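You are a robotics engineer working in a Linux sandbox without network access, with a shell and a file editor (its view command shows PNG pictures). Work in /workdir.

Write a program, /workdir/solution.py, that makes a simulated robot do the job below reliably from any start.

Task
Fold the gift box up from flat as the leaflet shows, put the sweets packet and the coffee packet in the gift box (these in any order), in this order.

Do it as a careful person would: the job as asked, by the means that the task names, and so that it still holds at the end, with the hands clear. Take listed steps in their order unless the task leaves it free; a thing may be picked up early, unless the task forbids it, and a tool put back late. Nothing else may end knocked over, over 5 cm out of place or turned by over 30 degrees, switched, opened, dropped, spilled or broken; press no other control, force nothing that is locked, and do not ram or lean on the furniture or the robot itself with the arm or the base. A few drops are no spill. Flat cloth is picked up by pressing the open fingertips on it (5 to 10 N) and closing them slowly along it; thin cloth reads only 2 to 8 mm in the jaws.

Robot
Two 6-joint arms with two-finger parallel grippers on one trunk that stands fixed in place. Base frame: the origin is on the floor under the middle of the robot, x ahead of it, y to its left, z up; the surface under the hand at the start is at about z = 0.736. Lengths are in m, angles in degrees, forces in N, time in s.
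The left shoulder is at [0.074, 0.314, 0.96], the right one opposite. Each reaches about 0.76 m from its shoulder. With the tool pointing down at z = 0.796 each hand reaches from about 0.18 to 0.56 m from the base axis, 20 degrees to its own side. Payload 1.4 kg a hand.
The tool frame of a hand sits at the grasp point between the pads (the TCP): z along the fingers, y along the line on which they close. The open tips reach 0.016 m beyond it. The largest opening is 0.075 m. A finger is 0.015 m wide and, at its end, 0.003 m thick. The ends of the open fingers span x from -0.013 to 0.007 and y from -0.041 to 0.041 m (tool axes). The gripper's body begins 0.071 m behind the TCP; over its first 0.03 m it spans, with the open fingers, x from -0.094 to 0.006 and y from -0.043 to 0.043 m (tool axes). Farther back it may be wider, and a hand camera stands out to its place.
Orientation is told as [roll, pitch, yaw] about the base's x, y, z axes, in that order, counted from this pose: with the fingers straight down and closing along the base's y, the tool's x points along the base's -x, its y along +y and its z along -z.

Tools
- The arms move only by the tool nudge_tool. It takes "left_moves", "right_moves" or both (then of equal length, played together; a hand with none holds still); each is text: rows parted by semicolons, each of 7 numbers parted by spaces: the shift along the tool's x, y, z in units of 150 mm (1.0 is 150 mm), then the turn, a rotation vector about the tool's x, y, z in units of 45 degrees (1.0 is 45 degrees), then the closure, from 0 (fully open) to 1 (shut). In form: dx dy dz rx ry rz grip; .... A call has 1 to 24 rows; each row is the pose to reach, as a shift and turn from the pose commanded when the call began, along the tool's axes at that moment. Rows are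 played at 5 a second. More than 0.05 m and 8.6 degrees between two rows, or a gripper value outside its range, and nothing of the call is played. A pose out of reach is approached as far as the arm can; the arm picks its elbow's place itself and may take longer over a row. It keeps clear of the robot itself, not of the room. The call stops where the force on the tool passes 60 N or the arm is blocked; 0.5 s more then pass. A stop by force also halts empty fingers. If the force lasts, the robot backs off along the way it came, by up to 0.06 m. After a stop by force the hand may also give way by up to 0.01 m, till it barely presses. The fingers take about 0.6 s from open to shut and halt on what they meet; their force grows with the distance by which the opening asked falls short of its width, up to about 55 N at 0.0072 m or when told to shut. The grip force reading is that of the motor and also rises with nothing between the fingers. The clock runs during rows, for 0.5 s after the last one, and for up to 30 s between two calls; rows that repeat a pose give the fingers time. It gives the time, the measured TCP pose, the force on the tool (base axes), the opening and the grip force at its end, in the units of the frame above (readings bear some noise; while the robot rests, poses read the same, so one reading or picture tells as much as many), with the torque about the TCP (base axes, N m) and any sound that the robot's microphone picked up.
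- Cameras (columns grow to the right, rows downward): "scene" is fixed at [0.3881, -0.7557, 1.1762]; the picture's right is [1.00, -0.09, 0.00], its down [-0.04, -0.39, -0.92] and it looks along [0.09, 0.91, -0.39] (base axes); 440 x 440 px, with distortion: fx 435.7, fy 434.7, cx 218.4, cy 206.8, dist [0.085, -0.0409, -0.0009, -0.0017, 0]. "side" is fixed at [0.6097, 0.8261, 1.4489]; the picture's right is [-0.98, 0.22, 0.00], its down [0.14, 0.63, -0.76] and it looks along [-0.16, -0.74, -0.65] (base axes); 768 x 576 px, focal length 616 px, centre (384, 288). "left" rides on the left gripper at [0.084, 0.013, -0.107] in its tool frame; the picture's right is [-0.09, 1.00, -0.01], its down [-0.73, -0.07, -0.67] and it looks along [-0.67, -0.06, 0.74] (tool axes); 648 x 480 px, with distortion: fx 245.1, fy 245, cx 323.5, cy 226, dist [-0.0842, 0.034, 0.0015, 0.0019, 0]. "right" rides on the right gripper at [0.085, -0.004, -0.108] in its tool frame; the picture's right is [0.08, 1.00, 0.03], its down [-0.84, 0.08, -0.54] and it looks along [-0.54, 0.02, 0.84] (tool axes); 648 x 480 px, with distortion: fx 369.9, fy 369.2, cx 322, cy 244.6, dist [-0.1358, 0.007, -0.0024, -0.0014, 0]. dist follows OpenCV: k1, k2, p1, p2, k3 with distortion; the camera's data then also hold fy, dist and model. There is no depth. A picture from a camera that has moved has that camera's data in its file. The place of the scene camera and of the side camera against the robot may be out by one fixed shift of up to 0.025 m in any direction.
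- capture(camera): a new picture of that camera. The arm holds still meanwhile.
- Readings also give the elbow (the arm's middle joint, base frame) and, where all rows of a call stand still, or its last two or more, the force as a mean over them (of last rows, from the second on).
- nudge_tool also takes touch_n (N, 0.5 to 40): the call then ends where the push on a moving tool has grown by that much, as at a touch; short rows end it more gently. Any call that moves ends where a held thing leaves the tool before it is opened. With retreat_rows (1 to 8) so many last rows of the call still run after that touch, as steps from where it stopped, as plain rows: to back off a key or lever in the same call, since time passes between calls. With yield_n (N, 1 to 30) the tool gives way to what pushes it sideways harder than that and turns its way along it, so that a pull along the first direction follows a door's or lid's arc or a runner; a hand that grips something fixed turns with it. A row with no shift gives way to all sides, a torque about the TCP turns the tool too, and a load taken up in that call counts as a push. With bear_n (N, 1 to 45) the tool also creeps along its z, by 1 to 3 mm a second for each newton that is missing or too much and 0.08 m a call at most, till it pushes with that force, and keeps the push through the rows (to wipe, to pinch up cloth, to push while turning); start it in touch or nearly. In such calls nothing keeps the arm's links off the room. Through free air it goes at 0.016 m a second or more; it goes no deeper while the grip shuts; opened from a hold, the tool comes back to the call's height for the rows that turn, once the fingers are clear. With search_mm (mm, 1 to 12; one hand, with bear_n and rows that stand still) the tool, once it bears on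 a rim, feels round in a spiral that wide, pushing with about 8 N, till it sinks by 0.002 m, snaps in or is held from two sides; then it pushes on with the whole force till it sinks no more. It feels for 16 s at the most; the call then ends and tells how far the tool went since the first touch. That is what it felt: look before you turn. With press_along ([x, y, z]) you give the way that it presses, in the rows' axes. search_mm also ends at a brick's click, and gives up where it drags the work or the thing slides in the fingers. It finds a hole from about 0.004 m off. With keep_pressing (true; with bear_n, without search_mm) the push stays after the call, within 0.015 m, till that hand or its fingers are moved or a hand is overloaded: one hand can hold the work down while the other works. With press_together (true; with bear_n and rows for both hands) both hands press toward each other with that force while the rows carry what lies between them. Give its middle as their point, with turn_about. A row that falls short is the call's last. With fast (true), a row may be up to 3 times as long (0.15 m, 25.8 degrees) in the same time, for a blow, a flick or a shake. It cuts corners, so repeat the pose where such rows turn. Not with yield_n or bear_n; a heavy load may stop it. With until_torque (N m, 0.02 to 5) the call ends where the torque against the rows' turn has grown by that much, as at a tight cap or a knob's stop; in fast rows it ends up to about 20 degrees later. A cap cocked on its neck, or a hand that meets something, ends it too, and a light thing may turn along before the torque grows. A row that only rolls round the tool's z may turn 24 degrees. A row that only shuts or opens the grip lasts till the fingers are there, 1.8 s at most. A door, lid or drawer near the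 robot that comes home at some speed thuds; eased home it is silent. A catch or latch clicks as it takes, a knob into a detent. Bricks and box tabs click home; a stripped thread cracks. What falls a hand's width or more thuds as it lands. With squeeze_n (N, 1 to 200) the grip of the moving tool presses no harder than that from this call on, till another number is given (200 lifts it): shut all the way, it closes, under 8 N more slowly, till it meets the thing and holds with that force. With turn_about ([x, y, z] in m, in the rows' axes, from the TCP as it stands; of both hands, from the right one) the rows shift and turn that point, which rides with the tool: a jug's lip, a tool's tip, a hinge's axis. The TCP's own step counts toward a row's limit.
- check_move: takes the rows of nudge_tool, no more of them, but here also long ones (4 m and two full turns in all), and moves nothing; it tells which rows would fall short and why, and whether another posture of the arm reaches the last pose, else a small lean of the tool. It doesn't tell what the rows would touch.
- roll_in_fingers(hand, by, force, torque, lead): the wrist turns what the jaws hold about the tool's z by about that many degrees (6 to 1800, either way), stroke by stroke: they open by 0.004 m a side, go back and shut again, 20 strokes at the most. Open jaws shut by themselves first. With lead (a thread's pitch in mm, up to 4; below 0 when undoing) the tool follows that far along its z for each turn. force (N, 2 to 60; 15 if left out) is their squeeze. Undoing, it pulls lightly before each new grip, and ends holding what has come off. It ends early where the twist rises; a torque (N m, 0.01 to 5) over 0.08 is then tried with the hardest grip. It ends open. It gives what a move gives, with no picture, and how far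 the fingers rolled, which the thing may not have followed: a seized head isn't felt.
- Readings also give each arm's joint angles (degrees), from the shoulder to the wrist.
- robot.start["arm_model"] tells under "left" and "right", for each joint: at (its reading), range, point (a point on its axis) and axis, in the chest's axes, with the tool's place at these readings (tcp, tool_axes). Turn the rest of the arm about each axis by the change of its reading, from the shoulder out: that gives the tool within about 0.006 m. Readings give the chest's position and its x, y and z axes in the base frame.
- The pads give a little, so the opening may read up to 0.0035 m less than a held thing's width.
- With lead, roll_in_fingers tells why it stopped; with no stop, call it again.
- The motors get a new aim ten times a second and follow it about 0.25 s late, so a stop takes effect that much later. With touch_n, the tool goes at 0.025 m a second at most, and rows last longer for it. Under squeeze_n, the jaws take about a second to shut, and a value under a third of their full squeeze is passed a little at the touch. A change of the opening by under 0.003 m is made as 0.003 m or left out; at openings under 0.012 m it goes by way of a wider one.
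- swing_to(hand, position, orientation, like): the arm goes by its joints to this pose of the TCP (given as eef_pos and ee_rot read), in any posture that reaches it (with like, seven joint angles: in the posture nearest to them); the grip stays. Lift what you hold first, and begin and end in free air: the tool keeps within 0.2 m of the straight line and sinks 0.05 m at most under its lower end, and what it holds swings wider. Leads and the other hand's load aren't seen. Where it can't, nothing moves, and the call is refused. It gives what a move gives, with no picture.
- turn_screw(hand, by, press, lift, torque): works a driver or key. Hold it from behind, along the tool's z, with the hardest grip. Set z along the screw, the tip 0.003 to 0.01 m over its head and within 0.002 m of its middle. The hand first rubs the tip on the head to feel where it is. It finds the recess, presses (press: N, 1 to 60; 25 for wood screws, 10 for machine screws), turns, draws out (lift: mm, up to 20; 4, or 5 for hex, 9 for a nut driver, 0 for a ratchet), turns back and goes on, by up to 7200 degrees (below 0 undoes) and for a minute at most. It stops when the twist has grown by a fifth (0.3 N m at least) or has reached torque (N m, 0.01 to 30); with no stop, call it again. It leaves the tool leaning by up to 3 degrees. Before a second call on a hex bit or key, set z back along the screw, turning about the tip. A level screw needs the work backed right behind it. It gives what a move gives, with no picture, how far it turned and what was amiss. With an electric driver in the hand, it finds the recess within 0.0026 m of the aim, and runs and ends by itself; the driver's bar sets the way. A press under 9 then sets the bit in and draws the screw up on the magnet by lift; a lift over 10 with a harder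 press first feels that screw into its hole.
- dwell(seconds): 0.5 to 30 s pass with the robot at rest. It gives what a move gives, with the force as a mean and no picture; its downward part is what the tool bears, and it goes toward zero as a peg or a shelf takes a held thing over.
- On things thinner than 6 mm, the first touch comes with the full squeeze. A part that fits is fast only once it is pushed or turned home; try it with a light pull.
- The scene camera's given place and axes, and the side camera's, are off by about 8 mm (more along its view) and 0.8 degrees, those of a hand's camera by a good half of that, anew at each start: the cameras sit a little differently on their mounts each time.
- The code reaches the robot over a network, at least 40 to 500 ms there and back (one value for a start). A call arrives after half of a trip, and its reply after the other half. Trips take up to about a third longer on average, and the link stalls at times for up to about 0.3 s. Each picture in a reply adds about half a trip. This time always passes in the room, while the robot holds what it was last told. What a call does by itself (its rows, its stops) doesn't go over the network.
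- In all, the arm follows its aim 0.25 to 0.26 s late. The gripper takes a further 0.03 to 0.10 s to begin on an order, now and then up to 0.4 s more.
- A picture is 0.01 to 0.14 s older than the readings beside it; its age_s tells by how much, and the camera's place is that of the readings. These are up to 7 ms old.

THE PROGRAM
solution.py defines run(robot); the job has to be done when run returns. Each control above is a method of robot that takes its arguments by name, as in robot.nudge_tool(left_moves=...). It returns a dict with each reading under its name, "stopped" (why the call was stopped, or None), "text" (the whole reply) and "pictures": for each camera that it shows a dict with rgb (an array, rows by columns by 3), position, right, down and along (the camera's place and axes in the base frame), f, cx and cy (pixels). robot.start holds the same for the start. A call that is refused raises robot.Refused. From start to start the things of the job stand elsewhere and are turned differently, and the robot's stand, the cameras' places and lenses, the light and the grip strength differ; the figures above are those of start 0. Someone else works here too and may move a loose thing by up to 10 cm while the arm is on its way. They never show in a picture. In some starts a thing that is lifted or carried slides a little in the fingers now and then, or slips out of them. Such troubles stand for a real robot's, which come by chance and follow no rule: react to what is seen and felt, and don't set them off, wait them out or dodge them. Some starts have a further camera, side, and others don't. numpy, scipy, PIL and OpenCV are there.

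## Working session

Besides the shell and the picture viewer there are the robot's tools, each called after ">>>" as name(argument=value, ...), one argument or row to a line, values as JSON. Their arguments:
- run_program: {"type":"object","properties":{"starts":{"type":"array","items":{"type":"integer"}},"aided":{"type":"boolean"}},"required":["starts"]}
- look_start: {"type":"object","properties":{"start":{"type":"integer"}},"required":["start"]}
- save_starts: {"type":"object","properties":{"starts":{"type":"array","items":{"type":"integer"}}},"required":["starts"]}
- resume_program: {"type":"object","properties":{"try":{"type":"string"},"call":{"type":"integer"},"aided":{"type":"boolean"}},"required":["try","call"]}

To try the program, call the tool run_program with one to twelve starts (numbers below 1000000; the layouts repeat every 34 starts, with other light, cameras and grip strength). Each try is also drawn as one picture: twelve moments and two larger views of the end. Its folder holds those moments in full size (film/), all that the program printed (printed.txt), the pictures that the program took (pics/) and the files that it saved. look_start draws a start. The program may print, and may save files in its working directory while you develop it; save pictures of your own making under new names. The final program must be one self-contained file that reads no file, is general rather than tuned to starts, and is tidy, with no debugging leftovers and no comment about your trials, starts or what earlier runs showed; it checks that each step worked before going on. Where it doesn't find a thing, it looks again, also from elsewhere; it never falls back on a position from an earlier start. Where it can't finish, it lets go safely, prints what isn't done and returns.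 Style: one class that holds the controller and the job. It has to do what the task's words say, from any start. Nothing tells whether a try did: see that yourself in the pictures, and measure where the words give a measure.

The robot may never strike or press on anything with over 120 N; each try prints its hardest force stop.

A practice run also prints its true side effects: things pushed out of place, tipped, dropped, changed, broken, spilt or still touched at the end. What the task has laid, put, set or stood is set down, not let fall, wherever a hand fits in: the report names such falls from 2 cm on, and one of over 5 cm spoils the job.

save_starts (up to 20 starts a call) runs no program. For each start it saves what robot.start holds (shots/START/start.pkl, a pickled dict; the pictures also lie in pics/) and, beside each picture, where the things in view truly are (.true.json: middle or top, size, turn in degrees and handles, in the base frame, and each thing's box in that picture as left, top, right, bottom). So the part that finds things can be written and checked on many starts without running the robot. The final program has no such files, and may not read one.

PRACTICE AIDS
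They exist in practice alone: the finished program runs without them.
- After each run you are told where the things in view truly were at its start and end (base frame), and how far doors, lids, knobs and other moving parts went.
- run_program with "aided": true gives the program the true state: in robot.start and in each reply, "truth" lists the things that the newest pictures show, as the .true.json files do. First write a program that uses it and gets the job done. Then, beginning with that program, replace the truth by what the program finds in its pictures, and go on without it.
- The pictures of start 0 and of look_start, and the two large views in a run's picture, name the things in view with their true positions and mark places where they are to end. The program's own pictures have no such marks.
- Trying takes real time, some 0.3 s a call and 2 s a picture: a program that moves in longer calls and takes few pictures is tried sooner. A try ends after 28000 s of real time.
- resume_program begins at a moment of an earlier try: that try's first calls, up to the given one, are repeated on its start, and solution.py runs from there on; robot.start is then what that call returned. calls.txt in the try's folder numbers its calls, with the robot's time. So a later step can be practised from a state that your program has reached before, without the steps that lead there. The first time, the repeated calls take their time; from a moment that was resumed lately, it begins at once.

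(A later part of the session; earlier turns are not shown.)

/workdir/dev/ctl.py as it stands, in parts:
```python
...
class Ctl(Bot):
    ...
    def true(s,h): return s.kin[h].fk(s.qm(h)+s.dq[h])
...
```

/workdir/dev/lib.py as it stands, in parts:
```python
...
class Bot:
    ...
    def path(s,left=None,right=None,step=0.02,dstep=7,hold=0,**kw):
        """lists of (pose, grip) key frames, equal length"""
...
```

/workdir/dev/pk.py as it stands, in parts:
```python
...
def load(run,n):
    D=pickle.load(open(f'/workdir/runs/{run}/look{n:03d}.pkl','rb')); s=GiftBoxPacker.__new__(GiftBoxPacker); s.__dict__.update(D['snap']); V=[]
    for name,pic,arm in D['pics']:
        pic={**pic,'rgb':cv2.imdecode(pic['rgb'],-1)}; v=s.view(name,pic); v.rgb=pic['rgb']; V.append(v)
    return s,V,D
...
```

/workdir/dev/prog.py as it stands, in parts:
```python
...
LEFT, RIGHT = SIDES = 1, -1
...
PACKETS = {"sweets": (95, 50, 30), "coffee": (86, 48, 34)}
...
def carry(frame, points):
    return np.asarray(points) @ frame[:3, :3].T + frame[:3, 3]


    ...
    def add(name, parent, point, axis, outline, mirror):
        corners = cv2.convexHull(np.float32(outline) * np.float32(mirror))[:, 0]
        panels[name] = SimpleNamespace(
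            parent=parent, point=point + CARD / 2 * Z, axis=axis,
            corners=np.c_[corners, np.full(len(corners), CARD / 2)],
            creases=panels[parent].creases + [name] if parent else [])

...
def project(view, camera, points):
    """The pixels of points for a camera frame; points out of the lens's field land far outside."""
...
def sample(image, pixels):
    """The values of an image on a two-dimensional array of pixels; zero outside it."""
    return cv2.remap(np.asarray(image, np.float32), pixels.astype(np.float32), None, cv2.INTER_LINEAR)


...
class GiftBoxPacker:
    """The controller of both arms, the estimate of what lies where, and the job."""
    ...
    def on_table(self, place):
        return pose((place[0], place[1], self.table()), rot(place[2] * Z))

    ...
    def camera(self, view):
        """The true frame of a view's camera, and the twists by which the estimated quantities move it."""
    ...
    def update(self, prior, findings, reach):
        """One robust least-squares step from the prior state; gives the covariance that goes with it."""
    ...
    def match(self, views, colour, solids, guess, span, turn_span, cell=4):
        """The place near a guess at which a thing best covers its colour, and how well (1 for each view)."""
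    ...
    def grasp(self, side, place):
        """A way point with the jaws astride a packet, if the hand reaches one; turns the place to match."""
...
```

>>> run_program(
  starts=[97,90,99,142],
  aided=true,
)

```text
start 97: the program ran to its end; ended at 832 s after 536 calls; force stops 0; side effects: none; picture: runs/123_start97/film.png
truly, at the start (base frame, m): gift box middle [0.439, -0.029, 0.739], turned -73.0 degrees; sweets packet middle [0.351, 0.266, 0.753], turned 11.0 degrees; gift box inside top [0.443, -0.028, 0.74], turned -73.0 degrees; coffee packet middle [0.348, -0.41, 0.755], turned -43.0 degrees; gift box right front ear middle [0.389, -0.186, 0.739], turned to 0.0 degrees (shut 90.0, open 0.0); gift box right outer wall middle [0.48, -0.16, 0.739], turned to 0.0 degrees (shut 90.0, open 0.0); gift box front wall middle [0.348, -0.058, 0.739], turned to 0.0 degrees (shut 90.0, open 0.0); gift box right wall top middle [0.49, -0.191, 0.739], turned to 0.0 degrees (shut 90.0, open 0.0); gift box right inner wall middle [0.499, -0.222, 0.739], turned to 0.0 degrees (shut 90.0, open 0.0); gift box left front ear middle [0.309, 0.071, 0.739], turned to 0.0 degrees (shut 90.0, open 0.0); gift box left wall top middle [0.388, 0.133, 0.739], turned to 0.0 degrees (shut 90.0, open 0.0); gift box left outer wall middle [0.398, 0.102, 0.739], turned to 0.0 degrees (shut 90.0, open 0.0); gift box left inner wall middle [0.379, 0.163, 0.739], turned to 0.0 degrees (shut 90.0, open 0.0); gift box right back ear middle [0.569, -0.129, 0.739], turned to 0.0 degrees (shut 90.0, open 0.0); gift box back wall middle [0.53, -0.001, 0.739], turned to 0.0 degrees (shut 90.0, open 0.0); gift box left back ear middle [0.489, 0.128, 0.739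], turned to 0.0 degrees (shut 90.0, open 0.0)
truly, at the end (base frame, m): gift box middle [0.439, -0.029, 0.739], turned -73.0 degrees; sweets packet middle [0.341, 0.266, 0.753], turned 10.0 degrees; gift box inside top [0.443, -0.028, 0.74], turned -73.0 degrees; coffee packet middle [0.343, -0.403, 0.755], turned -45.0 degrees; gift box right front ear middle [0.389, -0.186, 0.739], turned to 0.0 degrees (shut 90.0, open 0.0); gift box left inner wall middle [0.379, 0.163, 0.739], turned to 0.0 degrees (shut 90.0, open 0.0); gift box right inner wall middle [0.499, -0.222, 0.739], turned to 0.0 degrees (shut 90.0, open 0.0); gift box right wall top middle [0.49, -0.191, 0.739], turned to 0.0 degrees (shut 90.0, open 0.0); gift box left wall top middle [0.388, 0.133, 0.739], turned to 0.0 degrees (shut 90.0, open 0.0); gift box right outer wall middle [0.48, -0.16, 0.739], turned to 0.0 degrees (shut 90.0, open 0.0); gift box left back ear middle [0.489, 0.128, 0.739], turned to 0.0 degrees (shut 90.0, open 0.0); gift box left outer wall middle [0.398, 0.102, 0.739], turned to 0.0 degrees (shut 90.0, open 0.0); gift box left front ear middle [0.309, 0.071, 0.739], turned to 0.0 degrees (shut 90.0, open 0.0); leaflet middle [0.679, -0.265, 0.87], turned -109.0 degrees; gift box front wall middle [0.348, -0.058, 0.739], turned to 0.0 degrees (shut 90.0, open 0.0); gift box right back ear middle [0.569, -0.129, 0.739], turned to 0.0 degrees (shut 90.0, open 0.0)
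truly, parts that move: gift box right front ear turns from 90 (shut) to 0 (open) degrees: 0 at the start, 0 to 0 on the way, 0 at the end; gift box right outer wall turns from 90 (shut) to 0 (open) degrees: 0 at the start, 0 to 0 on the way, 0 at the end; gift box front wall turns from 90 (shut) to 0 (open) degrees: 0 at the start, 0 to 0 on the way, 0 at the end; gift box right wall top turns from 90 (shut) to 0 (open) degrees: 0 at the start, 0 to 0 on the way, 0 at the end; gift box right inner wall turns from 90 (shut) to 0 (open) degrees: 0 at the start, 0 to 0 on the way, 0 at the end; gift box left front ear turns from 90 (shut) to 0 (open) degrees: 0 at the start, 0 to 0 on the way, 0 at the end; gift box left wall top turns from 90 (shut) to 0 (open) degrees: 0 at the start, 0 to 0 on the way, 0 at the end; gift box left outer wall turns from 90 (shut) to 0 (open) degrees: 0 at the start, 0 to 0 on the way, 0 at the end

start 90: the program ran to its end; ended at 841 s after 549 calls; force stops 0; side effects: none; picture: runs/123_start90/film.png
truly, at the start (base frame, m): gift box middle [0.367, -0.139, 0.747], turned -86.0 degrees; sweets packet middle [0.348, 0.305, 0.76], turned -14.0 degrees; gift box inside top [0.371, -0.139, 0.748], turned -86.0 degrees; coffee packet middle [0.245, -0.373, 0.762], turned -18.0 degrees; gift box left front ear middle [0.263, -0.011, 0.747], turned to 0.0 degrees (shut 90.0, open 0.0); gift box left inner wall middle [0.353, 0.062, 0.747], turned to 0.0 degrees (shut 90.0, open 0.0); gift box left wall top middle [0.355, 0.031, 0.747], turned to 0.0 degrees (shut 90.0, open 0.0); gift box left outer wall middle [0.357, -0.002, 0.747], turned to 0.0 degrees (shut 90.0, open 0.0); gift box right front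 ear middle [0.282, -0.28, 0.747], turned to 0.0 degrees (shut 90.0, open 0.0); gift box left back ear middle [0.452, 0.002, 0.747], turned to 0.0 degrees (shut 90.0, open 0.0); gift box front wall middle [0.271, -0.145, 0.747], turned to 0.0 degrees (shut 90.0, open 0.0); gift box right outer wall middle [0.376, -0.276, 0.747], turned to 0.0 degrees (shut 90.0, open 0.0); gift box right wall top middle [0.378, -0.308, 0.747], turned to 0.0 degrees (shut 90.0, open 0.0); gift box right inner wall middle [0.38, -0.34, 0.747], turned to 0.0 degrees (shut 90.0, open 0.0); gift box right back ear middle [0.47, -0.267, 0.747], turned to 0.0 degrees (shut 90.0, open 0.0); gift box back wall middle [0.462, -0.132, 0.747], turned to 0.0 degrees (shut 90.0, open 0.0)
truly, at the end (base frame, m): gift box middle [0.367, -0.139, 0.747], turned -86.0 degrees; sweets packet middle [0.339, 0.31, 0.76], turned -13.0 degrees; gift box inside top [0.371, -0.139, 0.748], turned -86.0 degrees; coffee packet middle [0.178, -0.355, 0.762], turned -18.0 degrees; gift box right front ear middle [0.282, -0.28, 0.747], turned to 0.0 degrees (shut 90.0, open 0.0); gift box front wall middle [0.271, -0.145, 0.747], turned to 0.0 degrees (shut 90.0, open 0.0); gift box right outer wall middle [0.376, -0.276, 0.747], turned to 0.0 degrees (shut 90.0, open 0.0); gift box right wall top middle [0.378, -0.308, 0.747], turned to 0.0 degrees (shut 90.0, open 0.0); gift box right inner wall middle [0.38, -0.34, 0.747], turned to 0.0 degrees (shut 90.0, open 0.0); gift box left inner wall middle [0.353, 0.062, 0.747], turned to 0.0 degrees (shut 90.0, open 0.0); gift box right back ear middle [0.47, -0.267, 0.747], turned to 0.0 degrees (shut 90.0, open 0.0); gift box left front ear middle [0.263, -0.011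, 0.747], turned to 0.0 degrees (shut 90.0, open 0.0); gift box left wall top middle [0.355, 0.031, 0.747], turned to 0.0 degrees (shut 90.0, open 0.0); gift box back wall middle [0.462, -0.132, 0.747], turned to 0.0 degrees (shut 90.0, open 0.0); gift box left outer wall middle [0.357, -0.002, 0.747], turned to 0.0 degrees (shut 90.0, open 0.0); gift box left back ear middle [0.452, 0.002, 0.747], turned to 0.0 degrees (shut 90.0, open 0.0)
truly, parts that move: gift box left front ear turns from 90 (shut) to 0 (open) degrees: 0 at the start, 0 to 0 on the way, 0 at the end; gift box left inner wall turns from 90 (shut) to 0 (open) degrees: 0 at the start, 0 to 0 on the way, 0 at the end; gift box left wall top turns from 90 (shut) to 0 (open) degrees: 0 at the start, 0 to 0 on the way, 0 at the end; gift box left outer wall turns from 90 (shut) to 0 (open) degrees: 0 at the start, 0 to 0 on the way, 0 at the end; gift box right front ear turns from 90 (shut) to 0 (open) degrees: 0 at the start, 0 to 0 on the way, 0 at the end; gift box left back ear turns from 90 (shut) to 0 (open) degrees: 0 at the start, 0 to 0 on the way, 0 at the end; gift box front wall turns from 90 (shut) to 0 (open) degrees: 0 at the start, 0 to 0 on the way, 0 at the end; gift box right outer wall turns from 90 (shut) to 0 (open) degrees: 0 at the start, 0 to 0 on the way, 0 at the end

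start 99: the program ran to its end; ended at 782 s after 563 calls; force stops 0; side effects: none; picture: runs/123_start99/film.png
truly, at the start (base frame, m): gift box middle [0.435, -0.21, 0.751], turned -27.0 degrees; sweets packet middle [0.596, 0.13, 0.765], turned 97.0 degrees; gift box inside top [0.437, -0.206, 0.753], turned -27.0 degrees; coffee packet middle [0.409, -0.509, 0.768], turned -1.0 degrees; gift box left front ear middle [0.272, -0.233, 0.751], turned to 0.0 degrees (shut 90.0, open 0.0); gift box front wall middle [0.392, -0.295, 0.751], turned to 0.0 degrees (shut 90.0, open 0.0); gift box right front ear middle [0.513, -0.354, 0.751], turned to 0.0 degrees (shut 90.0, open 0.0); gift box left outer wall middle [0.312, -0.148, 0.751], turned to 0.0 degrees (shut 90.0, open 0.0)
truly, at the end (base frame, m): gift box middle [0.435, -0.21, 0.751], turned -27.0 degrees; sweets packet middle [0.468, 0.172, 0.765], turned 94.0 degrees; gift box inside top [0.437, -0.206, 0.753], turned -27.0 degrees; coffee packet middle [0.409, -0.512, 0.768], turned -1.0 degrees; gift box front wall middle [0.392, -0.295, 0.751], turned to 0.0 degrees (shut 90.0, open 0.0); gift box right front ear middle [0.513, -0.354, 0.751], turned to 0.0 degrees (shut 90.0, open 0.0); gift box right outer wall middle [0.558, -0.271, 0.751], turned to 0.0 degrees (shut 90.0, open 0.0); gift box right wall top middle [0.587, -0.286, 0.751], turned to 0.0 degrees (shut 90.0, open 0.0); gift box left back ear middle [0.357, -0.065, 0.751], turned to 0.0 degrees (shut 90.0, open 0.0); gift box right inner wall middle [0.615, -0.3, 0.751], turned to 0.0 degrees (shut 90.0, open 0.0); gift box left front ear middle [0.272, -0.233, 0.751], turned to 0.0 degrees (shut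 90.0, open 0.0); gift box back wall middle [0.478, -0.124, 0.751], turned to 0.0 degrees (shut 90.0, open 0.0); gift box right back ear middle [0.598, -0.186, 0.751], turned to 0.0 degrees (shut 90.0, open 0.0); gift box left outer wall middle [0.312, -0.148, 0.751], turned to 0.0 degrees (shut 90.0, open 0.0); gift box left wall top middle [0.283, -0.133, 0.751], turned to 0.0 degrees (shut 90.0, open 0.0); gift box left inner wall middle [0.255, -0.119, 0.751], turned to 0.0 degrees (shut 90.0, open 0.0)
truly, parts that move: gift box left front ear turns from 90 (shut) to 0 (open) degrees: 0 at the start, 0 to 0 on the way, 0 at the end; gift box front wall turns from 90 (shut) to 0 (open) degrees: 0 at the start, 0 to 0 on the way, 0 at the end; gift box right front ear turns from 90 (shut) to 0 (open) degrees: 0 at the start, 0 to 0 on the way, 0 at the end; gift box left outer wall turns from 90 (shut) to 0 (open) degrees: 0 at the start, 0 to 0 on the way, 0 at the end; gift box left back ear turns from 90 (shut) to 0 (open) degrees: 0 at the start, 0 to 0 on the way, 0 at the end; gift box left wall top turns from 90 (shut) to 0 (open) degrees: 0 at the start, 0 to 0 on the way, 0 at the end; gift box back wall turns from 90 (shut) to 0 (open) degrees: 0 at the start, 0 to 0 on the way, 0 at the end; gift box right outer wall turns from 90 (shut) to 0 (open) degrees: 0 at the start, 0 to 0 on the way, 0 at the end

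start 142: the program ran to its end; ended at 891 s after 688 calls; force stops 0; side effects: none; picture: runs/123_start142/film.png
truly, at the start (base frame, m): gift box middle [0.445, 0.06, 0.733], turned -61.0 degrees; sweets packet middle [0.553, 0.42, 0.747], turned 114.0 degrees; gift box inside top [0.449, 0.062, 0.735], turned -61.0 degrees; coffee packet middle [0.625, -0.343, 0.748], turned -43.0 degrees; gift box left wall top middle [0.362, 0.209, 0.733], turned to 0.0 degrees (shut 90.0, open 0.0); gift box left inner wall middle [0.347, 0.237, 0.733], turned to 0.0 degrees (shut 90.0, open 0.0); gift box left outer wall middle [0.378, 0.181, 0.733], turned to 0.0 degrees (shut 90.0, open 0.0); gift box left front ear middle [0.297, 0.132, 0.733], turned to 0.0 degrees (shut 90.0, open 0.0); gift box left back ear middle [0.462, 0.224, 0.733], turned to 0.0 degrees (shut 90.0, open 0.0); gift box front wall middle [0.362, 0.014, 0.733], turned to 0.0 degrees (shut 90.0, open 0.0); gift box back wall middle [0.529, 0.107, 0.733], turned to 0.0 degrees (shut 90.0, open 0.0); gift box right outer wall middle [0.512, -0.06, 0.733], turned to 0.0 degrees (shut 90.0, open 0.0); gift box right front ear middle [0.429, -0.103, 0.733], turned to 0.0 degrees (shut 90.0, open 0.0); gift box right back ear middle [0.593, -0.011, 0.733], turned to 0.0 degrees (shut 90.0, open 0.0); gift box right wall top middle [0.528, -0.088, 0.733], turned to 0.0 degrees (shut 90.0, open 0.0); leaflet middle [0.737, 0.145, 0.864], turned -78.0 degrees
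truly, at the end (base frame, m): gift box middle [0.445, 0.06, 0.733], turned -61.0 degrees; sweets packet middle [0.541, 0.414, 0.747], turned 108.0 degrees; gift box inside top [0.449, 0.062, 0.735], turned -61.0 degrees; coffee packet middle [0.65, -0.403, 0.748], turned -45.0 degrees; gift box left inner wall middle [0.347, 0.237, 0.733], turned to 0.0 degrees (shut 90.0, open 0.0); gift box left back ear middle [0.462, 0.224, 0.733], turned to 0.0 degrees (shut 90.0, open 0.0); gift box left wall top middle [0.362, 0.209, 0.733], turned to 0.0 degrees (shut 90.0, open 0.0); gift box left outer wall middle [0.378, 0.181, 0.733], turned to 0.0 degrees (shut 90.0, open 0.0); gift box left front ear middle [0.297, 0.132, 0.733], turned to 0.0 degrees (shut 90.0, open 0.0); gift box right inner wall middle [0.544, -0.116, 0.733], turned to 0.0 degrees (shut 90.0, open 0.0); gift box back wall middle [0.529, 0.107, 0.733], turned to 0.0 degrees (shut 90.0, open 0.0); gift box right wall top middle [0.528, -0.088, 0.733], turned to 0.0 degrees (shut 90.0, open 0.0); gift box right outer wall middle [0.512, -0.06, 0.733], turned to 0.0 degrees (shut 90.0, open 0.0); gift box right front ear middle [0.429, -0.103, 0.733], turned to 0.0 degrees (shut 90.0, open 0.0); gift box front wall middle [0.362, 0.014, 0.733], turned to 0.0 degrees (shut 90.0, open 0.0); leaflet middle [0.737, 0.145, 0.864], turned -78.0 degrees
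truly, parts that move: gift box left wall top turns from 90 (shut) to 0 (open) degrees: 0 at the start, 0 to 0 on the way, 0 at the end; gift box left inner wall turns from 90 (shut) to 0 (open) degrees: 0 at the start, 0 to 0 on the way, 0 at the end; gift box left outer wall turns from 90 (shut) to 0 (open) degrees: 0 at the start, 0 to 0 on the way, 0 at the end; gift box left front ear turns from 90 (shut) to 0 (open) degrees: 0 at the start, 0 to 0 on the way, 0 at the end; gift box left back ear turns from 90 (shut) to 0 (open) degrees: 0 at the start, 0 to 0 on the way, 0 at the end; gift box front wall turns from 90 (shut) to 0 (open) degrees: 0 at the start, 0 to 0 on the way, 0 at the end; gift box back wall turns from 90 (shut) to 0 (open) degrees: 0 at the start, 0 to 0 on the way, 0 at the end; gift box right outer wall turns from 90 (shut) to 0 (open) degrees: 0 at the start, 0 to 0 on the way, 0 at the end
```

```bash
cd /workdir && for s in 97 90 99 142; do echo == $s; grep "LIFT\|STRIDES\|!!" runs/123_start$s/log.txt | cut -c1-120 | sed 's/ W \[.*//'; done
```

```text
== 97
STRIDES 54 54.4 51.2 55.9 52.9 50.4@1.3 55.2 52.3
LIFT sweets 1.0@3.4 z77 t1 g2.9
STRIDES 36 51.2 54.2 50.4@0.8 53.3 50.6@0.7 55.6 52.5
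LIFT sweets 1.4@5.4 z78 t1 g5.1
STRIDES 52 54.2 51.2 56.3 53.1 50.4@2.7 55.4 52.5
LIFT sweets 1.4@6.0 z79 t1 g5.8
STRIDES 81 48.3 45.8@2.2 50.6 47.7 44.9@2.5 50.0 47.0
LIFT coffee 1.3@3.7 z77 t1 g4.0
STRIDES 97 48.5 45.8@0.8 50.8 47.9 45.1@2.1 50.2 47.3
LIFT coffee 1.1@4.0 z75 t1 g4.0
STRIDES 77 49.3 46.4 50.4 47.5 44.9@3.4 50.0 46.8
LIFT coffee 1.3@4.3 z76 t1 g4.5
== 90
STRIDES 54 49.5 46.5 51.5 48.5 45.7@1.2 50.8 47.8
LIFT sweets 0.5@3.9 z77 t0 g3.4
STRIDES 82 45.7@2.5 50.8 46.7 49.8 46.7 50.8 47.8
LIFT sweets 0.5@4.2 z76 t0 g4.3
STRIDES 86 45.7@3.8 50.8 46.7 49.8 46.7 50.8 47.8
LIFT sweets 0.8@8.0 z77 t1 g7.6
LIFT coffee the left hand does not reach that far
LIFT coffee the coffee packet cannot be reached
LIFT coffee the coffee packet cannot be reached
== 99
STRIDES 46 55.1 51.1 54.4 50.0 53.3 49.7@1.7 52.6
LIFT sweets 1.0@3.3 z76 t0 g3.3
STRIDES 97 49.7 52.9 49.3@2.7 52.6 49.7@1.3 54.7 51.5
LIFT sweets 1.4@6.1 z76 t1 g5.7
STRIDES 64 50.0 53.3 49.7@1.6 52.6 49.7@1.0 54.7 50.8
LIFT sweets 1.8@2.8 z78 t1 g2.9
STRIDES 70 53.3 53.3 56.2 53.3 50.4@2.0 55.4 52.6
LIFT coffee 0.0@3.1 z70 t1 g2.8
STRIDES 66 50.0 53.3 49.7@1.9 52.6 49.3@3.3 54.4 51.1
LIFT coffee 1.0@4.6 z72 t1 g4.5
STRIDES 57 50.0@2.0 55.4 51.1 54.4 51.1 55.4 52.2
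LIFT coffee 0.7@5.4 z72 t1 g5.4
LIFT coffee the coffee packet has slipped out
== 142
STRIDES 84 51.1@1.6 56.1 52.1 55.2 52.1 56.1 53.1
LIFT sweets 0.3@3.0 z40 t3 g2.2
LIFT sweets the sweets packet has slipped out
STRIDES 63 51.9 54.9 51.1@0.7 54.0 50.5@2.4 55.4 52.5
LIFT sweets 0.7@4.4 z57 t3 g3.8
STRIDES 89 51.0@1.4 55.0 51.1@0.6 54.0 50.5@2.4 55.4 52.5
LIFT sweets 1.2@7.6 z59 t3 g7.4
STRIDES 58 48.3 45.4 49.3 46.3 43.8@2.5 48.9 45.8
LIFT coffee 0.5@3.9 z66 t2 g4.4
STRIDES 147 45.8 48.9 44.8 47.7 44.8@0.6 49.8 46.8
LIFT coffee the coffee packet has slipped out
STRIDES 97 46.8 44.2@2.5 49.1 46.2 43.7@2.7 48.7 45.6
LIFT coffee 1.3@5.7 z26 t56 g3.2
```

```bash
cd /workdir && grep -v "^ALL\|^STRIDES" runs/123_start142/log.txt | sed 's/m\[0,0,0\] W\[0,0\] //' | cut -c1-130; echo; grep -v "^ALL\|^STRIDES" runs/123_start99/log.txt | sed 's/m\[0,0,0\] W\[0,0\] //'| tail -12 | cut -c1-130; echo; grep -v "^ALL\|^STRIDES" runs/123_start90/log.txt | sed 's/m\[0,0,0\] W\[0,0\] //'| tail -32 | cut -c1-130
```

```text
cams ['scene', 'side']
look1 6s q0.93 [438,63,29] W[0,0] err[-7,3,0] z-1
look2 10s q0.93 [438,62,29] W[0,0] err[-7,2,0] z0
look3 14s q0.92 [436,63,30] W[0,0] err[-9,3,0] z1
look4 18s q0.93 [435,63,30] W[0,0] err[-10,3,0] z1
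look5 21s q0.91 [435,64,30] W[0,0] err[-10,4,0] z1
find7 sweets [541,415,-64] [0.44, 0.04] err[-12,-5,2]
find9 coffee [620,-340,-48] [0.04, 0.4] err[-5,3,-5]
edge 306 offsets [-0.4 -0.1  0.1  3.3  1.1  1.8] [ 1.2 -0.3  0.4  1.2  1.8 -1. ] [-2,-4,-6] [2,1,3]
under10 sweets [542,424,-67] 0.55 err[-11,4,-1]
  0[lowered] 38s |l [273,259,20] lag[-2,1,-1] F[1,1,3] w75 g0.0
  1[gripped] 145s |l [272,262,7] lag[1,-2,2] F[-6,-2,2] w51 g3.0
  2[brought] 147s |l [266,259,69] lag[4,4,18] F[13,6,-3] w50 g2.2
LIFT sweets 0.3@3.0 z40 t3 g2.2
  3[brought] 150s |l [271,259,32] lag[0,0,-11] F[4,2,9] w50 g0.2
LIFT sweets the sweets packet has slipped out
look11 158s q0.91 [435,64,30] W[0,0] err[-10,4,0] z1
find13 sweets [529,416,-68] [0.46, 0.04] err[-13,-6,2]
find15 coffee [620,-340,-48] [0.03, 0.38] err[-5,3,-5]
under16 sweets [529,427,-71] 0.56 err[-13,5,-1]
  4[lowered] 174s |l [265,267,23] lag[-3,0,-4] F[0,0,4] w74 g0.0
  5[gripped] 262s |l [264,270,7] lag[-1,-2,2] F[1,-1,3] w50 g4.4
  6[brought] 264s |l [253,265,67] lag[6,8,20] F[12,5,-4] w50 g3.8
LIFT sweets 0.7@4.4 z57 t3 g3.8
  7[brought] 266s |l [259,272,15] lag[4,-1,6] F[0,0,0] w50 g3.7
  8[brought] 268s |l [261,266,7] lag[-1,3,-2] F[1,1,4] w50 g3.9
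  9[set down] 268s |l [261,266,7] lag[-1,3,-2] F[1,1,4] w50 g3.9
under17 sweets [527,427,-71] 0.51 err[-15,7,0]
under18 sweets [527,424,-71] 0.49 err[-15,4,0]
  10[lowered] 284s |l [260,267,20] lag[-1,-1,-1] F[-2,1,3] w75 g0.1
  11[gripped] 406s |l [260,268,6] lag[-1,-1,3] F[-3,0,3] w50 g7.6
  12[brought] 408s |l [250,265,68] lag[7,6,19] F[12,5,-4] w50 g7.4
LIFT sweets 1.2@7.6 z59 t3 g7.4
  13[brought] 410s |l [254,269,14] lag[5,0,7] F[1,0,0] w50 g7.4
  14[brought] 411s |l [258,267,6] lag[1,1,1] F[-4,-3,4] w50 g7.3
under19 coffee [623,-342,-42] 0.73 err[-2,1,1]
  15[lowered] 429s |r [-36,-446,22] lag[-2,-1,-3] F[2,1,3] w75 g0.1
  16[gripped] 511s |r [-38,-446,8] lag[0,0,1] F[2,0,0] w44 g3.9
  17[brought] 514s |r [-41,-437,74] lag[7,-6,13] F[-4,0,-5] w44 g4.4
LIFT coffee 0.5@3.9 z66 t2 g4.4
  18[brought] 515s |r [-43,-442,16] lag[6,-1,5] F[1,0,2] w44 g4.4
  19[brought] 517s |r [-43,-442,7] lag[6,0,-2] F[-4,2,4] w44 g3.9
  20[set down] 517s |r [-43,-442,7] lag[6,0,-2] F[-4,2,4] w44 g3.9
under20 coffee [619,-342,-45] 0.77 err[-1,0,-3]
under21 coffee [632,-344,-42] 0.9 err[12,-2,0]
  21[lowered] 533s |r [-29,-453,23] lag[-2,0,-4] F[2,-1,4] w75 g0.0
  22[gripped] 723s |r [-31,-451,6] lag[0,-1,3] F[2,0,2] w44 g2.3
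  23[brought] 726s |r [-29,-448,83] lag[0,-4,4] F[-3,0,-4] w46 g0.0
LIFT coffee the coffee packet has slipped out
look22 733s q0.91 [435,63,30] W[0,0] err[-10,3,0] z1
find24 sweets [527,408,-68] [0.45, 0.04] err[-14,-6,4]
find26 coffee [614,-379,-51] [0.04, 0.42] err[-3,3,-4]
under27 coffee [627,-384,-48] 0.88 err[10,-2,-1]
  24[lowered] 748s |r [-53,-484,22] lag[-2,-1,-3] F[0,0,2] w75 g0.1
  25[gripped] 879s |r [-57,-485,8] lag[1,2,1] F[0,-1,2] w43 g5.7
  26[brought] 882s |r [-58,-476,69] lag[7,-5,18] F[8,0,-2] w43 g3.2
LIFT coffee 1.3@5.7 z26 t56 g3.2
  27[brought] 884s |r [-47,-505,49] lag[-17,14,-28] F[1,-1,8] w44 g6.3
  28[brought] 885s |r [-43,-507,43] lag[-22,15,-36] F[0,-2,8] w43 g6.2

under21 coffee [392,-525,-3] 0.69 err[-17,-14,-3]
under22 coffee [393,-522,-3] 0.69 err[-16,-11,-3]
  30[lowered] 685s |r [-287,-116,22] lag[-3,3,-3] F[-1,0,2] w75 g0.1
  31[gripped] 765s |r [-284,-114,9] lag[-2,0,0] F[-3,1,3] w49 g5.4
  32[brought] 768s |r [-285,-112,82] lag[0,-1,5] F[6,-5,-1] w49 g5.4
LIFT coffee 0.7@5.4 z72 t1 g5.4
  33[brought] 770s |r [-288,-110,19] lag[3,2,2] F[0,0,2] w49 g4.5
  34[brought] 771s |r [-285,-116,8] lag[-3,2,-1] F[0,-1,2] w52 g0.1
LIFT coffee the coffee packet has slipped out
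look23 780s q0.91 [426,-217,62] W[0,0] err[-9,-7,-1] z-3
find25 sweets [467,164,-87] [0.56, 0.03] err[-1,-8,-1]
find27 coffee [395,-522,0] [0.02, 0.63] err[-14,-10,1]

find34 coffee [669,591,-39] [0.24, 0.03] err[491,946,-21]
under34 coffee [669,591,-39] 0.03 err[491,946,-21]
  17[dragged] 515s |l [153,629,3] lag[7,5,11] F[4,1,-5] w0 g42.3
find38 coffee [506,599,13] [0.3, 0.12] err[328,954,31]
find41 coffee [661,598,87] [0.24, 0.03] err[483,953,-75]
under41 coffee [661,598,87] 0.03 err[483,953,-75]
  18[dragged] 563s |l [153,636,3] lag[6,6,11] F[3,2,-6] w0 g42.1
find43 coffee [665,600,84] [0.24, 0.03] err[487,955,-78]
  19[dragged] 591s |l [157,638,3] lag[3,4,11] F[4,0,-6] w0 g42.6
find45 coffee [674,608,-65] [0.26, 0.03] err[496,963,-47]
  20[dragged] 621s |l [142,633,5] lag[0,4,9] F[4,1,-5] w0 g38.1
find47 coffee [663,601,87] [0.24, 0.03] err[485,956,-75]
LIFT coffee the coffee packet cannot be reached
look48 635s q0.94 [373,-137,4] W[0,0] err[6,2,0] z-1
find50 sweets [347,312,-16] [0.41, 0.1] err[8,2,-3]
find54 coffee [664,606,90] [0.27, 0.03] err[486,961,-72]
  21[dragged] 663s |l [150,641,3] lag[5,5,11] F[4,1,-5] w0 g37.6
find58 coffee [605,610,-80] [0.31, 0.12] err[427,965,-62]
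  22[dragged] 693s |l [139,660,4] lag[4,5,10] F[5,3,-4] w0 g42.5
find62 coffee [606,617,-77] [0.31, 0.12] err[428,972,-59]
  23[dragged] 722s |l [137,663,3] lag[2,5,11] F[6,3,-4] w0 g39.9
find64 coffee [669,604,-84] [0.25, 0.03] err[491,959,-66]
  24[dragged] 752s |l [149,637,3] lag[4,4,11] F[4,2,-6] w0 g42.6
find68 coffee [605,617,-78] [0.31, 0.12] err[427,972,-60]
  25[dragged] 782s |l [136,663,4] lag[3,5,10] F[5,1,-5] w0 g36.7
find70 coffee [662,602,87] [0.24, 0.03] err[484,957,-75]
  26[dragged] 811s |l [154,641,3] lag[4,3,11] F[4,1,-6] w0 g37.2
find74 coffee [509,604,16] [0.31, 0.12] err[331,959,34]
LIFT coffee the coffee packet cannot be reached
look75 829s q0.94 [373,-138,4] W[0,0] err[6,1,0] z-1
find77 sweets [347,312,-16] [0.4, 0.1] err[8,2,-3]
find83 coffee [507,603,19] [0.31, 0.12] err[329,958,37]
```

```bash
cd /workdir && grep -v "^ALL\|^STRIDES" runs/123_start90/log.txt | sed 's/m\[0,0,0\] W\[0,0\] //'| grep -n "coffee" | head -12| cut -c1-130; sed -n '/def match_box/,$p' src/c_sight.py; cat dev/pp.py; ls runs/123_start90/pics | wc -l
```

```text
8:find9 coffee [250,-372,-19] [0.19, 0.59] err[5,1,-1]
35:find19 coffee [508,600,13] [0.3, 0.13] err[330,955,31]
36:under19 coffee [508,600,13] 0.13 err[330,955,31]
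37:find22 coffee [694,596,68] [0.24, 0.03] err[516,951,86]
38:under22 coffee [694,596,68] 0.03 err[516,951,86]
39:LIFT coffee the left hand does not reach that far
42:find31 coffee [505,598,13] [0.3, 0.13] err[327,953,31]
43:find34 coffee [669,591,-39] [0.24, 0.03] err[491,946,-21]
44:under34 coffee [669,591,-39] 0.03 err[491,946,-21]
46:find38 coffee [506,599,13] [0.3, 0.12] err[328,954,31]
47:find41 coffee [661,598,87] [0.24, 0.03] err[483,953,-75]
48:under41 coffee [661,598,87] 0.03 err[483,953,-75]
    def match_box(self, views, span, turn_span):
        frames = self.panel_frames()[0]
        solids = [carry(inverse(frames[0]) @ frame, panel.corners) for frame, panel in zip(frames, PANELS.values())]
        return self.match(views, "box", solids, self.place(), span, turn_span)

    def locate_box(self, span=120, turn_span=24, aligning=False):
        """Fits the estimate to the newest views, and tells what share of the box's rims they show.

        While the cameras are still being aligned, each view is first searched by itself.
        """
        for side in SIDES:
            self.assume(("play", side), 0, FIRST_SPREAD[SLOT["play", side]])
        for crease in CREASES:
            self.covariance[SLOT[crease], SLOT[crease]] += 9 * (self.angle(*crease) > 3 and not self.is_locked(crease))
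        self.assume("box", self.match_box(self.views, span, turn_span)[0], (50, 50, 20))
        prior = self.state.copy()

        def refine(reach, skipped=()):
            edges = [self.edge_finding(view, reach, skipped) for view in self.views]
            tips = [self.fingertip_finding(view) for view in self.views if view.tips is not None]
            return self.update(prior, edges + tips, reach)

        def tally(slot=None, angles=None):
            if slot is not None:
                self.state[slot] = angles
            edges = [self.edge_finding(view, 3) for view in self.views]
            return np.sum([(finding.found, finding.missed) for finding in edges], axis=0)

        if aligning:
            self.update(prior, [self.outline_finding(view) for view in self.views], 200)
            for reach in (24, 18, 14):
                refine(reach)
        for reach in (10, 7):
            refine(reach, sum(self.doubts, ()))
        for creases, possible in self.doubts.items():
            slot = np.concatenate([SLOT[crease] for crease in creases])
            self.state[slot] = prior[slot] = max(possible, key=lambda angles: tally(slot, angles) @ (1, -1))
        self.doubts = {}
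        self.covariance = [refine(reach) for reach in (6, 4, 3)][-1]
        found, missed = tally()
        return found / (found + missed + 10)

    def outline_finding(self, view):
        """How far the blank lies from where one view alone shows it."""
        seen, score = self.match_box([view], 100, 10)
        camera, camera_twists = self.camera(view)
        frames, twists = self.panel_frames()
        corners = PANELS["floor"].corners
        return self.point_finding(view, camera, carry(frames[0], corners),
                                  project(view, camera, carry(self.on_table(seen), corners)),
                                  twists[0] - camera_twists, 4 if score > 0.3 else 100)

    def locate_table_edge(self, nearest, farthest):
        """Finds the line along the table across which its colour changes most: how clearly, its x, its slope."""
        xs, ys = np.meshgrid(np.arange(nearest - 4, farthest + 4, 2), np.arange(-500, 500, 8))
        lines = []
        for slope in np.arange(-0.22, 0.22, 0.01):
            grid, scores = np.dstack([xs + slope * ys, ys, np.full(xs.shape, self.table())]), 0
            for view in self.views:
                pixels = project(view, self.camera(view)[0], grid)
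                tones = np.dstack([cv2.medianBlur(sample(tone, pixels), 5) for tone in view.tones])
                table, no_card = sample(view.colours["box"] < 0, pixels), sample(view.colours["box"] < 1, pixels)
                step = np.clip(length(tones[:, 4:] - tones[:, :-4]) - 0.1, 0, 0.3)
                scores = scores + np.mean(step * table[:, 4:] * no_card[:, :-4], axis=0)
            scores = np.convolve(scores, np.ones(3) / 3, "same")
            lines.append((scores.max(), xs[0, 2 + scores.argmax()], slope))
        return max(lines)

    def locate_packet(self, name, views, guess, span):
        """Where the views show a packet best, and how well."""
        solid = np.array(list(product((-0.5, 0.5), (-0.5, 0.5), (0, 1)))) * PACKETS[name]
        rough = self.match(views, name, [solid], np.array(guess, float), span, 90)[0]
        closer = self.match(views, name, [solid], rough, 24, 90, cell=2)[0]
        return self.match(views, name, [solid], closer, 6, 9, cell=1)

"""pp.py COLS RUN:n RUN:n ... montage of pics"""
import sys,cv2,glob,numpy as np
n=int(sys.argv[1]); T=[]
for a in sys.argv[2:]:
    run,k=a.split(':')
    for j in k.split(','):
        f=glob.glob(f'/workdir/runs/{run}/pics/{int(j):03d}_*.png')[0]; im=cv2.resize(cv2.imread(f),(1600//n,1200//n),interpolation=cv2.INTER_AREA); cv2.putText(im,f.split('/')[-1],(4,16),0,0.55,(0,255,255),2); T.append(im)
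T+=[T[0]*0]*(-len(T)%n); cv2.imwrite('/workdir/tmp/m.png',np.vstack([np.hstack(T[i:i+n]) for i in range(0,len(T),n)]))
296
```

```bash
cd /workdir && cat > tmp/lk.py <<'EOF'
import pickle,sys,cv2,numpy as np
sys.path.insert(0,'/workdir/dev')
T=[]
for a in sys.argv[2:]:
    run,ks=a.split(':')
    for k in ks.split(','):
        d=pickle.load(open(f'/workdir/runs/{run}/look{int(k):03d}.pkl','rb'))
        for name,pic,arm in d['pics']:
            n=int(sys.argv[1]); im=cv2.resize(cv2.imdecode(pic['rgb'],1)[...,::-1].copy(),(1400//n,1050//n),interpolation=cv2.INTER_AREA); cv2.putText(im,f'{k} {name}',(4,16),0,0.55,(0,255,255),2); T.append(im)
T+=[T[0]*0]*(-len(T)%n); cv2.imwrite('/workdir/tmp/m.png',np.vstack([np.hstack(T[i:i+n]) for i in range(0,len(T),n)]))
EOF
python3 tmp/lk.py 4 123_start90:17,19,22; grep -v "^ALL\|^STRIDES" runs/123_start90/log.txt | sed -n 30,36p | cut -c1-130; ls dev
```

```text
  13[gripped] 414s m[0,0,0] W[0,0] |l [12,450,10] lag[-6,-3,-1] F[1,0,4] w45 g8.0
  14[brought] 416s m[0,0,0] W[0,0] |l [9,449,87] lag[-4,-1,0] F[6,2,-2] w45 g7.6
LIFT sweets 0.8@8.0 z77 t1 g7.6
  15[brought] 418s m[0,0,0] W[0,0] |l [0,447,18] lag[5,1,3] F[0,1,1] w45 g8.6
  16[brought] 420s m[0,0,0] W[0,0] |l [7,447,10] lag[-1,1,-3] F[-1,1,6] w45 g7.5
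find19 coffee [508,600,13] [0.3, 0.13] err[330,955,31]
under19 coffee [508,600,13] 0.13 err[330,955,31]
__pycache__
build.sh
calexp.py
cfg.py
coll.npy
coll.py
cop.py
ctl.py
devrun.py
dry.py
dry2.py
ed.py
edge.py
exp.py
exp2h.py
final.sh
l.sh
lab.py
last.sh
lib.py
lk.py
ortho.py
pall.py
pcol.py
peek.py
pk.py
pp.py
prog.py
pry.py
res.py
rolls.py
show.py
sol_dev.py
sol_old_steps.py
sol_steps.py
steps.py
steps_040.py
steps_a.py
strokes.py
sum.py
vis.py
wedges.py
```

View /workdir/tmp/m.png

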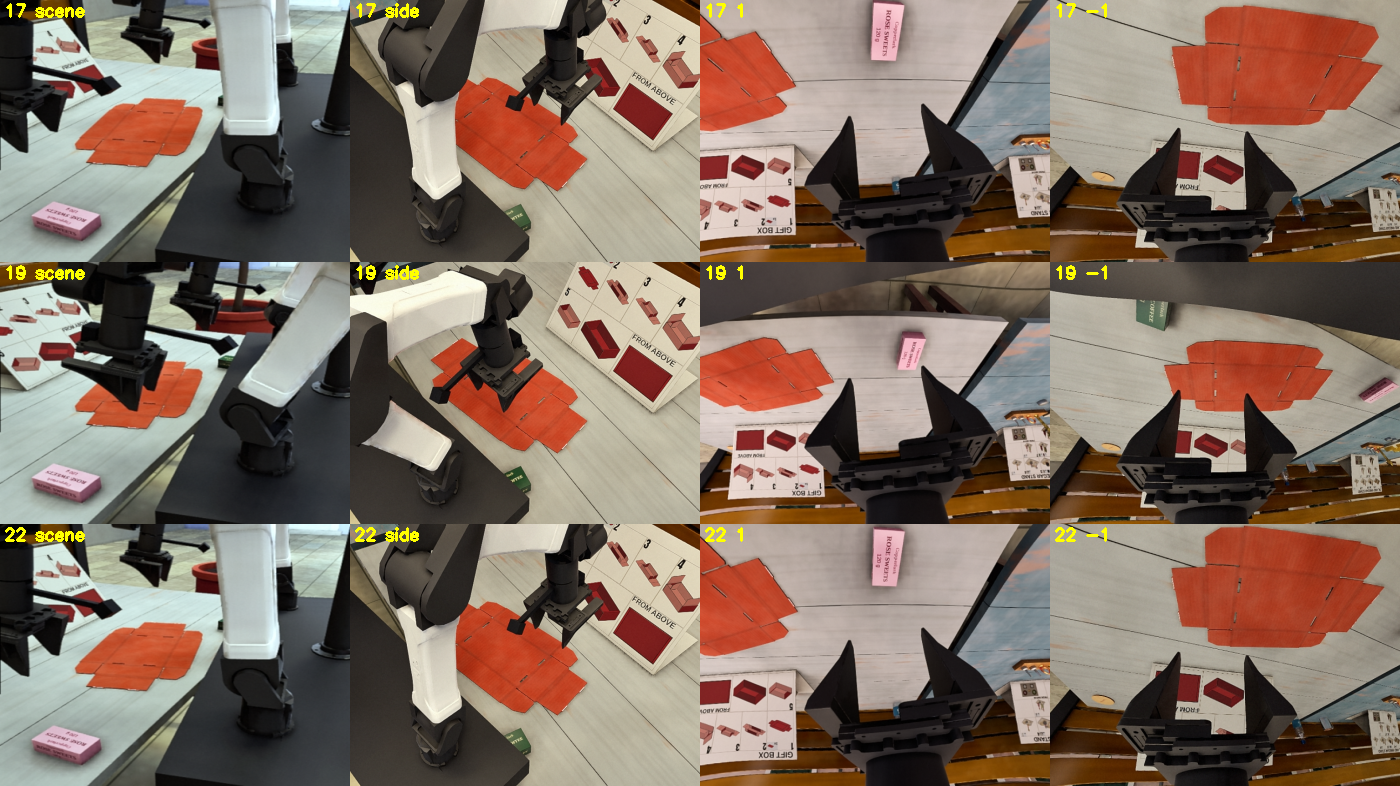

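```bash
cd /workdir && grep "^ALL" runs/123_start142/log.txt | sed -n 5p | tr ' ' '\n' | tail -75 | tr '\n' ' '; echo; cat dev/lk.py | head -30; cat > tmp/r.py <<'EOF'
import sys,pickle; sys.path.insert(0,'/workdir/dev')
from prog import *
d=pickle.load(open('/workdir/runs/123_start90/look017.pkl','rb'))
s=GiftBoxPacker.__new__(GiftBoxPacker); s.__dict__.update(d['snap'])
for y in(-200,-260,-314,-355,-420,-480):
  for yaw in (-18,30,80):
    print(y,yaw,[x for x in range(170,300,10) if s.grasp(RIGHT,np.array([x,y,yaw],float))][:1],end='; ')
  print()
EOF
python3 tmp/r.py; python3 - <<'EOF'
import json,glob
o=[]
for f in glob.glob('/workdir/shots/*/pics/*.true.json'):
    d=json.load(open(f)); T=d if isinstance(d,list) else d.get('things',[])
    for t in T:
        if 'packet' in t['name']: o.append((round(t['centre'][0]*1e3),round(t['centre'][1]*1e3),round(t['yaw']),t['name'][0],int(f.split('/')[3])%34))
o=sorted(set(o)); print(len(o),o[:14],o[-8:]); print(sorted(abs(t[1]) for t in o)[-6:])
EOF
```

```text
49.1 52.2 49.1 53.2 49.1 52.2 48.3 51.2 48.3 53.3 50.3 48.6@2.3 53.3 50.4 49.4 53.3 49.4 52.4 49.4 53.3 50.4 47.5 52.4 48.4 51.4 48.4 52.4 49.4 46.5 52.5 49.4 46.5 51.5 47.5 50.5 47.5 51.5 48.4 47.7 51.7 47.7 50.7 47.7 51.7 48.7 45.6 50.7 46.8 49.7 45.6 48.7 45.6 50.7 46.8 49.7 46.8 50.7 46.8 49.7 46.8 50.7 47.7 44.8 49.8 45.8 48.9 45.8 49.8 45.8 48.9 44.8 47.7 44.8@0.6 49.8 46.8 
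"""montage of the pictures of looks: lk.py RUN_startN n1 n2 ..."""
import sys,pickle,cv2,numpy as np
sys.path.insert(0,'/workdir/dev')
import prog
run=sys.argv[1]; rows=[]
for n in sys.argv[2:]:
    d=pickle.load(open(f'/workdir/runs/{run}/look{int(n):03d}.pkl','rb')); ims=[]
    for name,pic,arm in d['pics']:
        im=cv2.imdecode(pic['rgb'],1)[:,:,::-1]; k=480/im.shape[0]; ims.append(cv2.resize(im,None,fx=k,fy=k))
    rows.append(np.hstack(ims))
W=max(r.shape[1] for r in rows)
cv2.imwrite('/workdir/tmp/m.png',np.vstack([np.pad(r,((0,0),(0,W-r.shape[1]),(0,0))) for r in rows]))
-200 -18 [170]; -200 30 [170]; -200 80 [170]; 
-260 -18 [170]; -260 30 [170]; -260 80 [170]; 
-314 -18 [170]; -314 30 [170]; -314 80 [170]; 
-355 -18 [170]; -355 30 [170]; -355 80 [170]; 
-420 -18 [170]; -420 30 [170]; -420 80 [170]; 
-480 -18 [170]; -480 30 [170]; -480 80 [170]; 
68 [(223, 390, -158, 's', 1), (230, 280, -165, 's', 9), (245, -373, -18, 'c', 22), (253, 223, -95, 's', 4), (256, 360, -143, 's', 14), (274, -425, -147, 'c', 20), (292, -464, -51, 'c', 25), (308, 240, -121, 's', 11), (336, 217, -155, 's', 27), (339, -445, -178, 'c', 5), (340, -505, 122, 'c', 11), (345, 299, 145, 's', 23), (345, 382, -107, 's', 33), (347, -496, 176, 'c', 30)] [(553, 420, 114, 's', 6), (575, 279, -89, 's', 17), (596, -278, -77, 'c', 21), (596, 130, 97, 's', 31), (616, 179, -137, 's', 19), (625, -343, -43, 'c', 6), (630, -187, 85, 'c', 28), (678, -342, 69, 'c', 19)]
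[465, 465, 468, 496, 505, 510]
```

```bash
cd /workdir && cat dev/pall.py; cat dev/pcol.py | head -40; cat dev/pk.py | head -30; ls -d runs/*/ | wc -l; ls runs/*/look007.pkl | wc -l; nproc
```

```text
import sys,glob,re; sys.path.insert(0,'/workdir/dev')
from pk import *
for d in sorted(sum([glob.glob(f'/workdir/runs/{p}') for p in sys.argv[1:]],[])):
    run=d.split('/')[-1]; o=[]
    for l in list(open(d+'/log.txt')):
        m=re.match(r'(under|find)(\d+) (\w+) \[(.*?)\]',l)
        if not m or len(o)>5: continue
        R=[]
        for n in range(int(m[2])-(m[1]=='find'),int(m[2])+1):
            s,V,D=load(run,n); p,sc=s.locate_packet(D['args'][0],V,*D['args'][1]); R.append((round(sc/len(V),2),int(length((p-eval(m[4]))[:2]))))
        R.sort(reverse=True); o.append(f"{m[1][0]}{m[3][0]} {R[0][0]}@{R[0][1]}"+(f"/{R[1][0]}@{R[1][1]}" if R[1:] else ''))
    print(run[9:],*o,sep='  ')
import sys,glob,re; sys.path.insert(0,'/workdir/dev')
from pk import *
seen=set()
for d in sorted(glob.glob('/workdir/runs/04[8]_*')+glob.glob('/workdir/runs/05[26]_*')):
    run=d.split('/')[-1]
    for l in open(d+'/log.txt'):
        m=re.match(r'under(\d+) (\w+) \[(.*?)\]',l)
        if not m or (run[4:],m[2]) in seen or m[2]!=sys.argv[1]: continue
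        seen.add((run[4:],m[2])); n=int(m[1]) if run!='056_start55' else 10
        s,V,D=load(run,n)
        if len(V)>1: continue
        v=V[0]; p=np.array(eval(m[3]),float); L,W,H=PACKETS[m[2]]; cam=s.camera(v)[0]
        rgb=cv2.GaussianBlur(np.float32(v.rgb),(0,0),.7)/s.whites[v.name]; o=[]
        for pts in ([(x*L,y*W,H) for x in np.linspace(-.4,.4,20) for y in np.linspace(-.38,.38,12)],[(x*L,y*W,0) for x in np.linspace(-.5,.5,20) for y in(-1.3,-1.1,1.1,1.3)]):
            r,g,b=sample(rgb,project(v,cam,carry(s.on_table(p),pts))[None])[0].T
            f=lambda a:str(np.int32(np.percentile(a,[10,50,90])*1000))
            o.append('red'+f((r-g)/(r+g+.12))+' blue'+f((b-g)/(b+g+.12))+f' L{np.median(r):.2f}')
        print(run[9:],*o,s.whites[v.name].astype(int))
"""pk.py RUN N...: show packet looks"""
import sys,pickle; sys.path.insert(0,'/workdir/dev')
from prog import *
def load(run,n):
    D=pickle.load(open(f'/workdir/runs/{run}/look{n:03d}.pkl','rb')); s=GiftBoxPacker.__new__(GiftBoxPacker); s.__dict__.update(D['snap']); V=[]
    for name,pic,arm in D['pics']:
        pic={**pic,'rgb':cv2.imdecode(pic['rgb'],-1)}; v=s.view(name,pic); v.rgb=pic['rgb']; V.append(v)
    return s,V,D
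if __name__=='__main__':
    T=[]
    for a in sys.argv[1:]:
        run,n=a.split(':'); s,V,D=load(run,int(n)); name,args=D['args']; p,sc=s.locate_packet(name,V,*args); print(a,name,p.round(),round(sc/len(V),2))
        for v in V:
            im=v.rgb.copy(); m=np.uint8(v.colours[name]>0.5); im[cv2.morphologyEx(m,cv2.MORPH_GRADIENT,disc(1))>0]=(255,255,0); T.append(cv2.resize(im,(432,320)))
    T+=[T[0]*0]*(-len(T)%3); cv2.imwrite('/workdir/tmp/m.png',np.vstack([np.hstack(T[i:i+3]) for i in range(0,len(T),3)])[...,::-1])
216
84
2
```

```bash
cd /workdir && cat > tmp/c.py <<'EOF'
import sys,glob,re; sys.path.insert(0,'/workdir/dev')
from pk import *
def stats(s,v,p,name='coffee'):
    L,W,H=PACKETS[name]; cam=s.camera(v)[0]; rgb=cv2.GaussianBlur(np.float32(v.rgb),(0,0),.7)/s.whites[v.name]
    px=project(v,cam,carry(s.on_table(p),[(x*L,y*W,H) for x in np.linspace(-.4,.4,20) for y in np.linspace(-.38,.38,12)]))[None]
    m=sample(v.colours[name],px)[0]>.5; r,g,b=sample(rgb,px)[0][m].T
    if m.mean()<.3: return None
    return np.median((r-g)/(r+g+.12)),np.median((b-g)/(b+g+.12)),np.median(g)
for n,p in((19,(508,600,13)),(22,(694,596,68))):
    s,V,D=load('123_start90',n); print([(v.name,np.round(stats(s,v,p),2)) for v in V if stats(s,v,p)])
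seen=set(); A=[]
for d in sorted(glob.glob('/workdir/runs/*/look009.pkl'))[::-1]:
    run=d.split('/')[-2]
    if run[4:] in seen: continue
    for l in open(f'/workdir/runs/{run}/log.txt'):
        m=re.match(r'find(\d+) coffee \[(.*?)\]',l)
        if m:
            try: s,V,D=load(run,int(m[1]))
            except Exception as e: break
            seen.add(run[4:]); A+=[stats(s,v,eval(m[2])) for v in V]; break
A=np.array([a for a in A if a]); print(len(seen),len(A)); print(np.percentile(A,[0,2,10,50,90,98,100],axis=0).round(2))
EOF
python3 tmp/c.py
```

```text
[(1, array([-0.07,  0.03,  0.8 ], dtype=float32)), (-1, array([-0.08,  0.04,  0.77], dtype=float32))]
[(1, array([-0.07,  0.04,  0.83], dtype=float32)), (-1, array([-0.06,  0.03,  0.85], dtype=float32))]
42 111
[[-0.39 -0.22  0.31]
 [-0.34 -0.19  0.35]
 [-0.24 -0.15  0.47]
 [-0.13 -0.08  0.64]
 [-0.1  -0.    0.88]
 [-0.08  0.02  1.04]
 [-0.07  0.04  1.23]]
```

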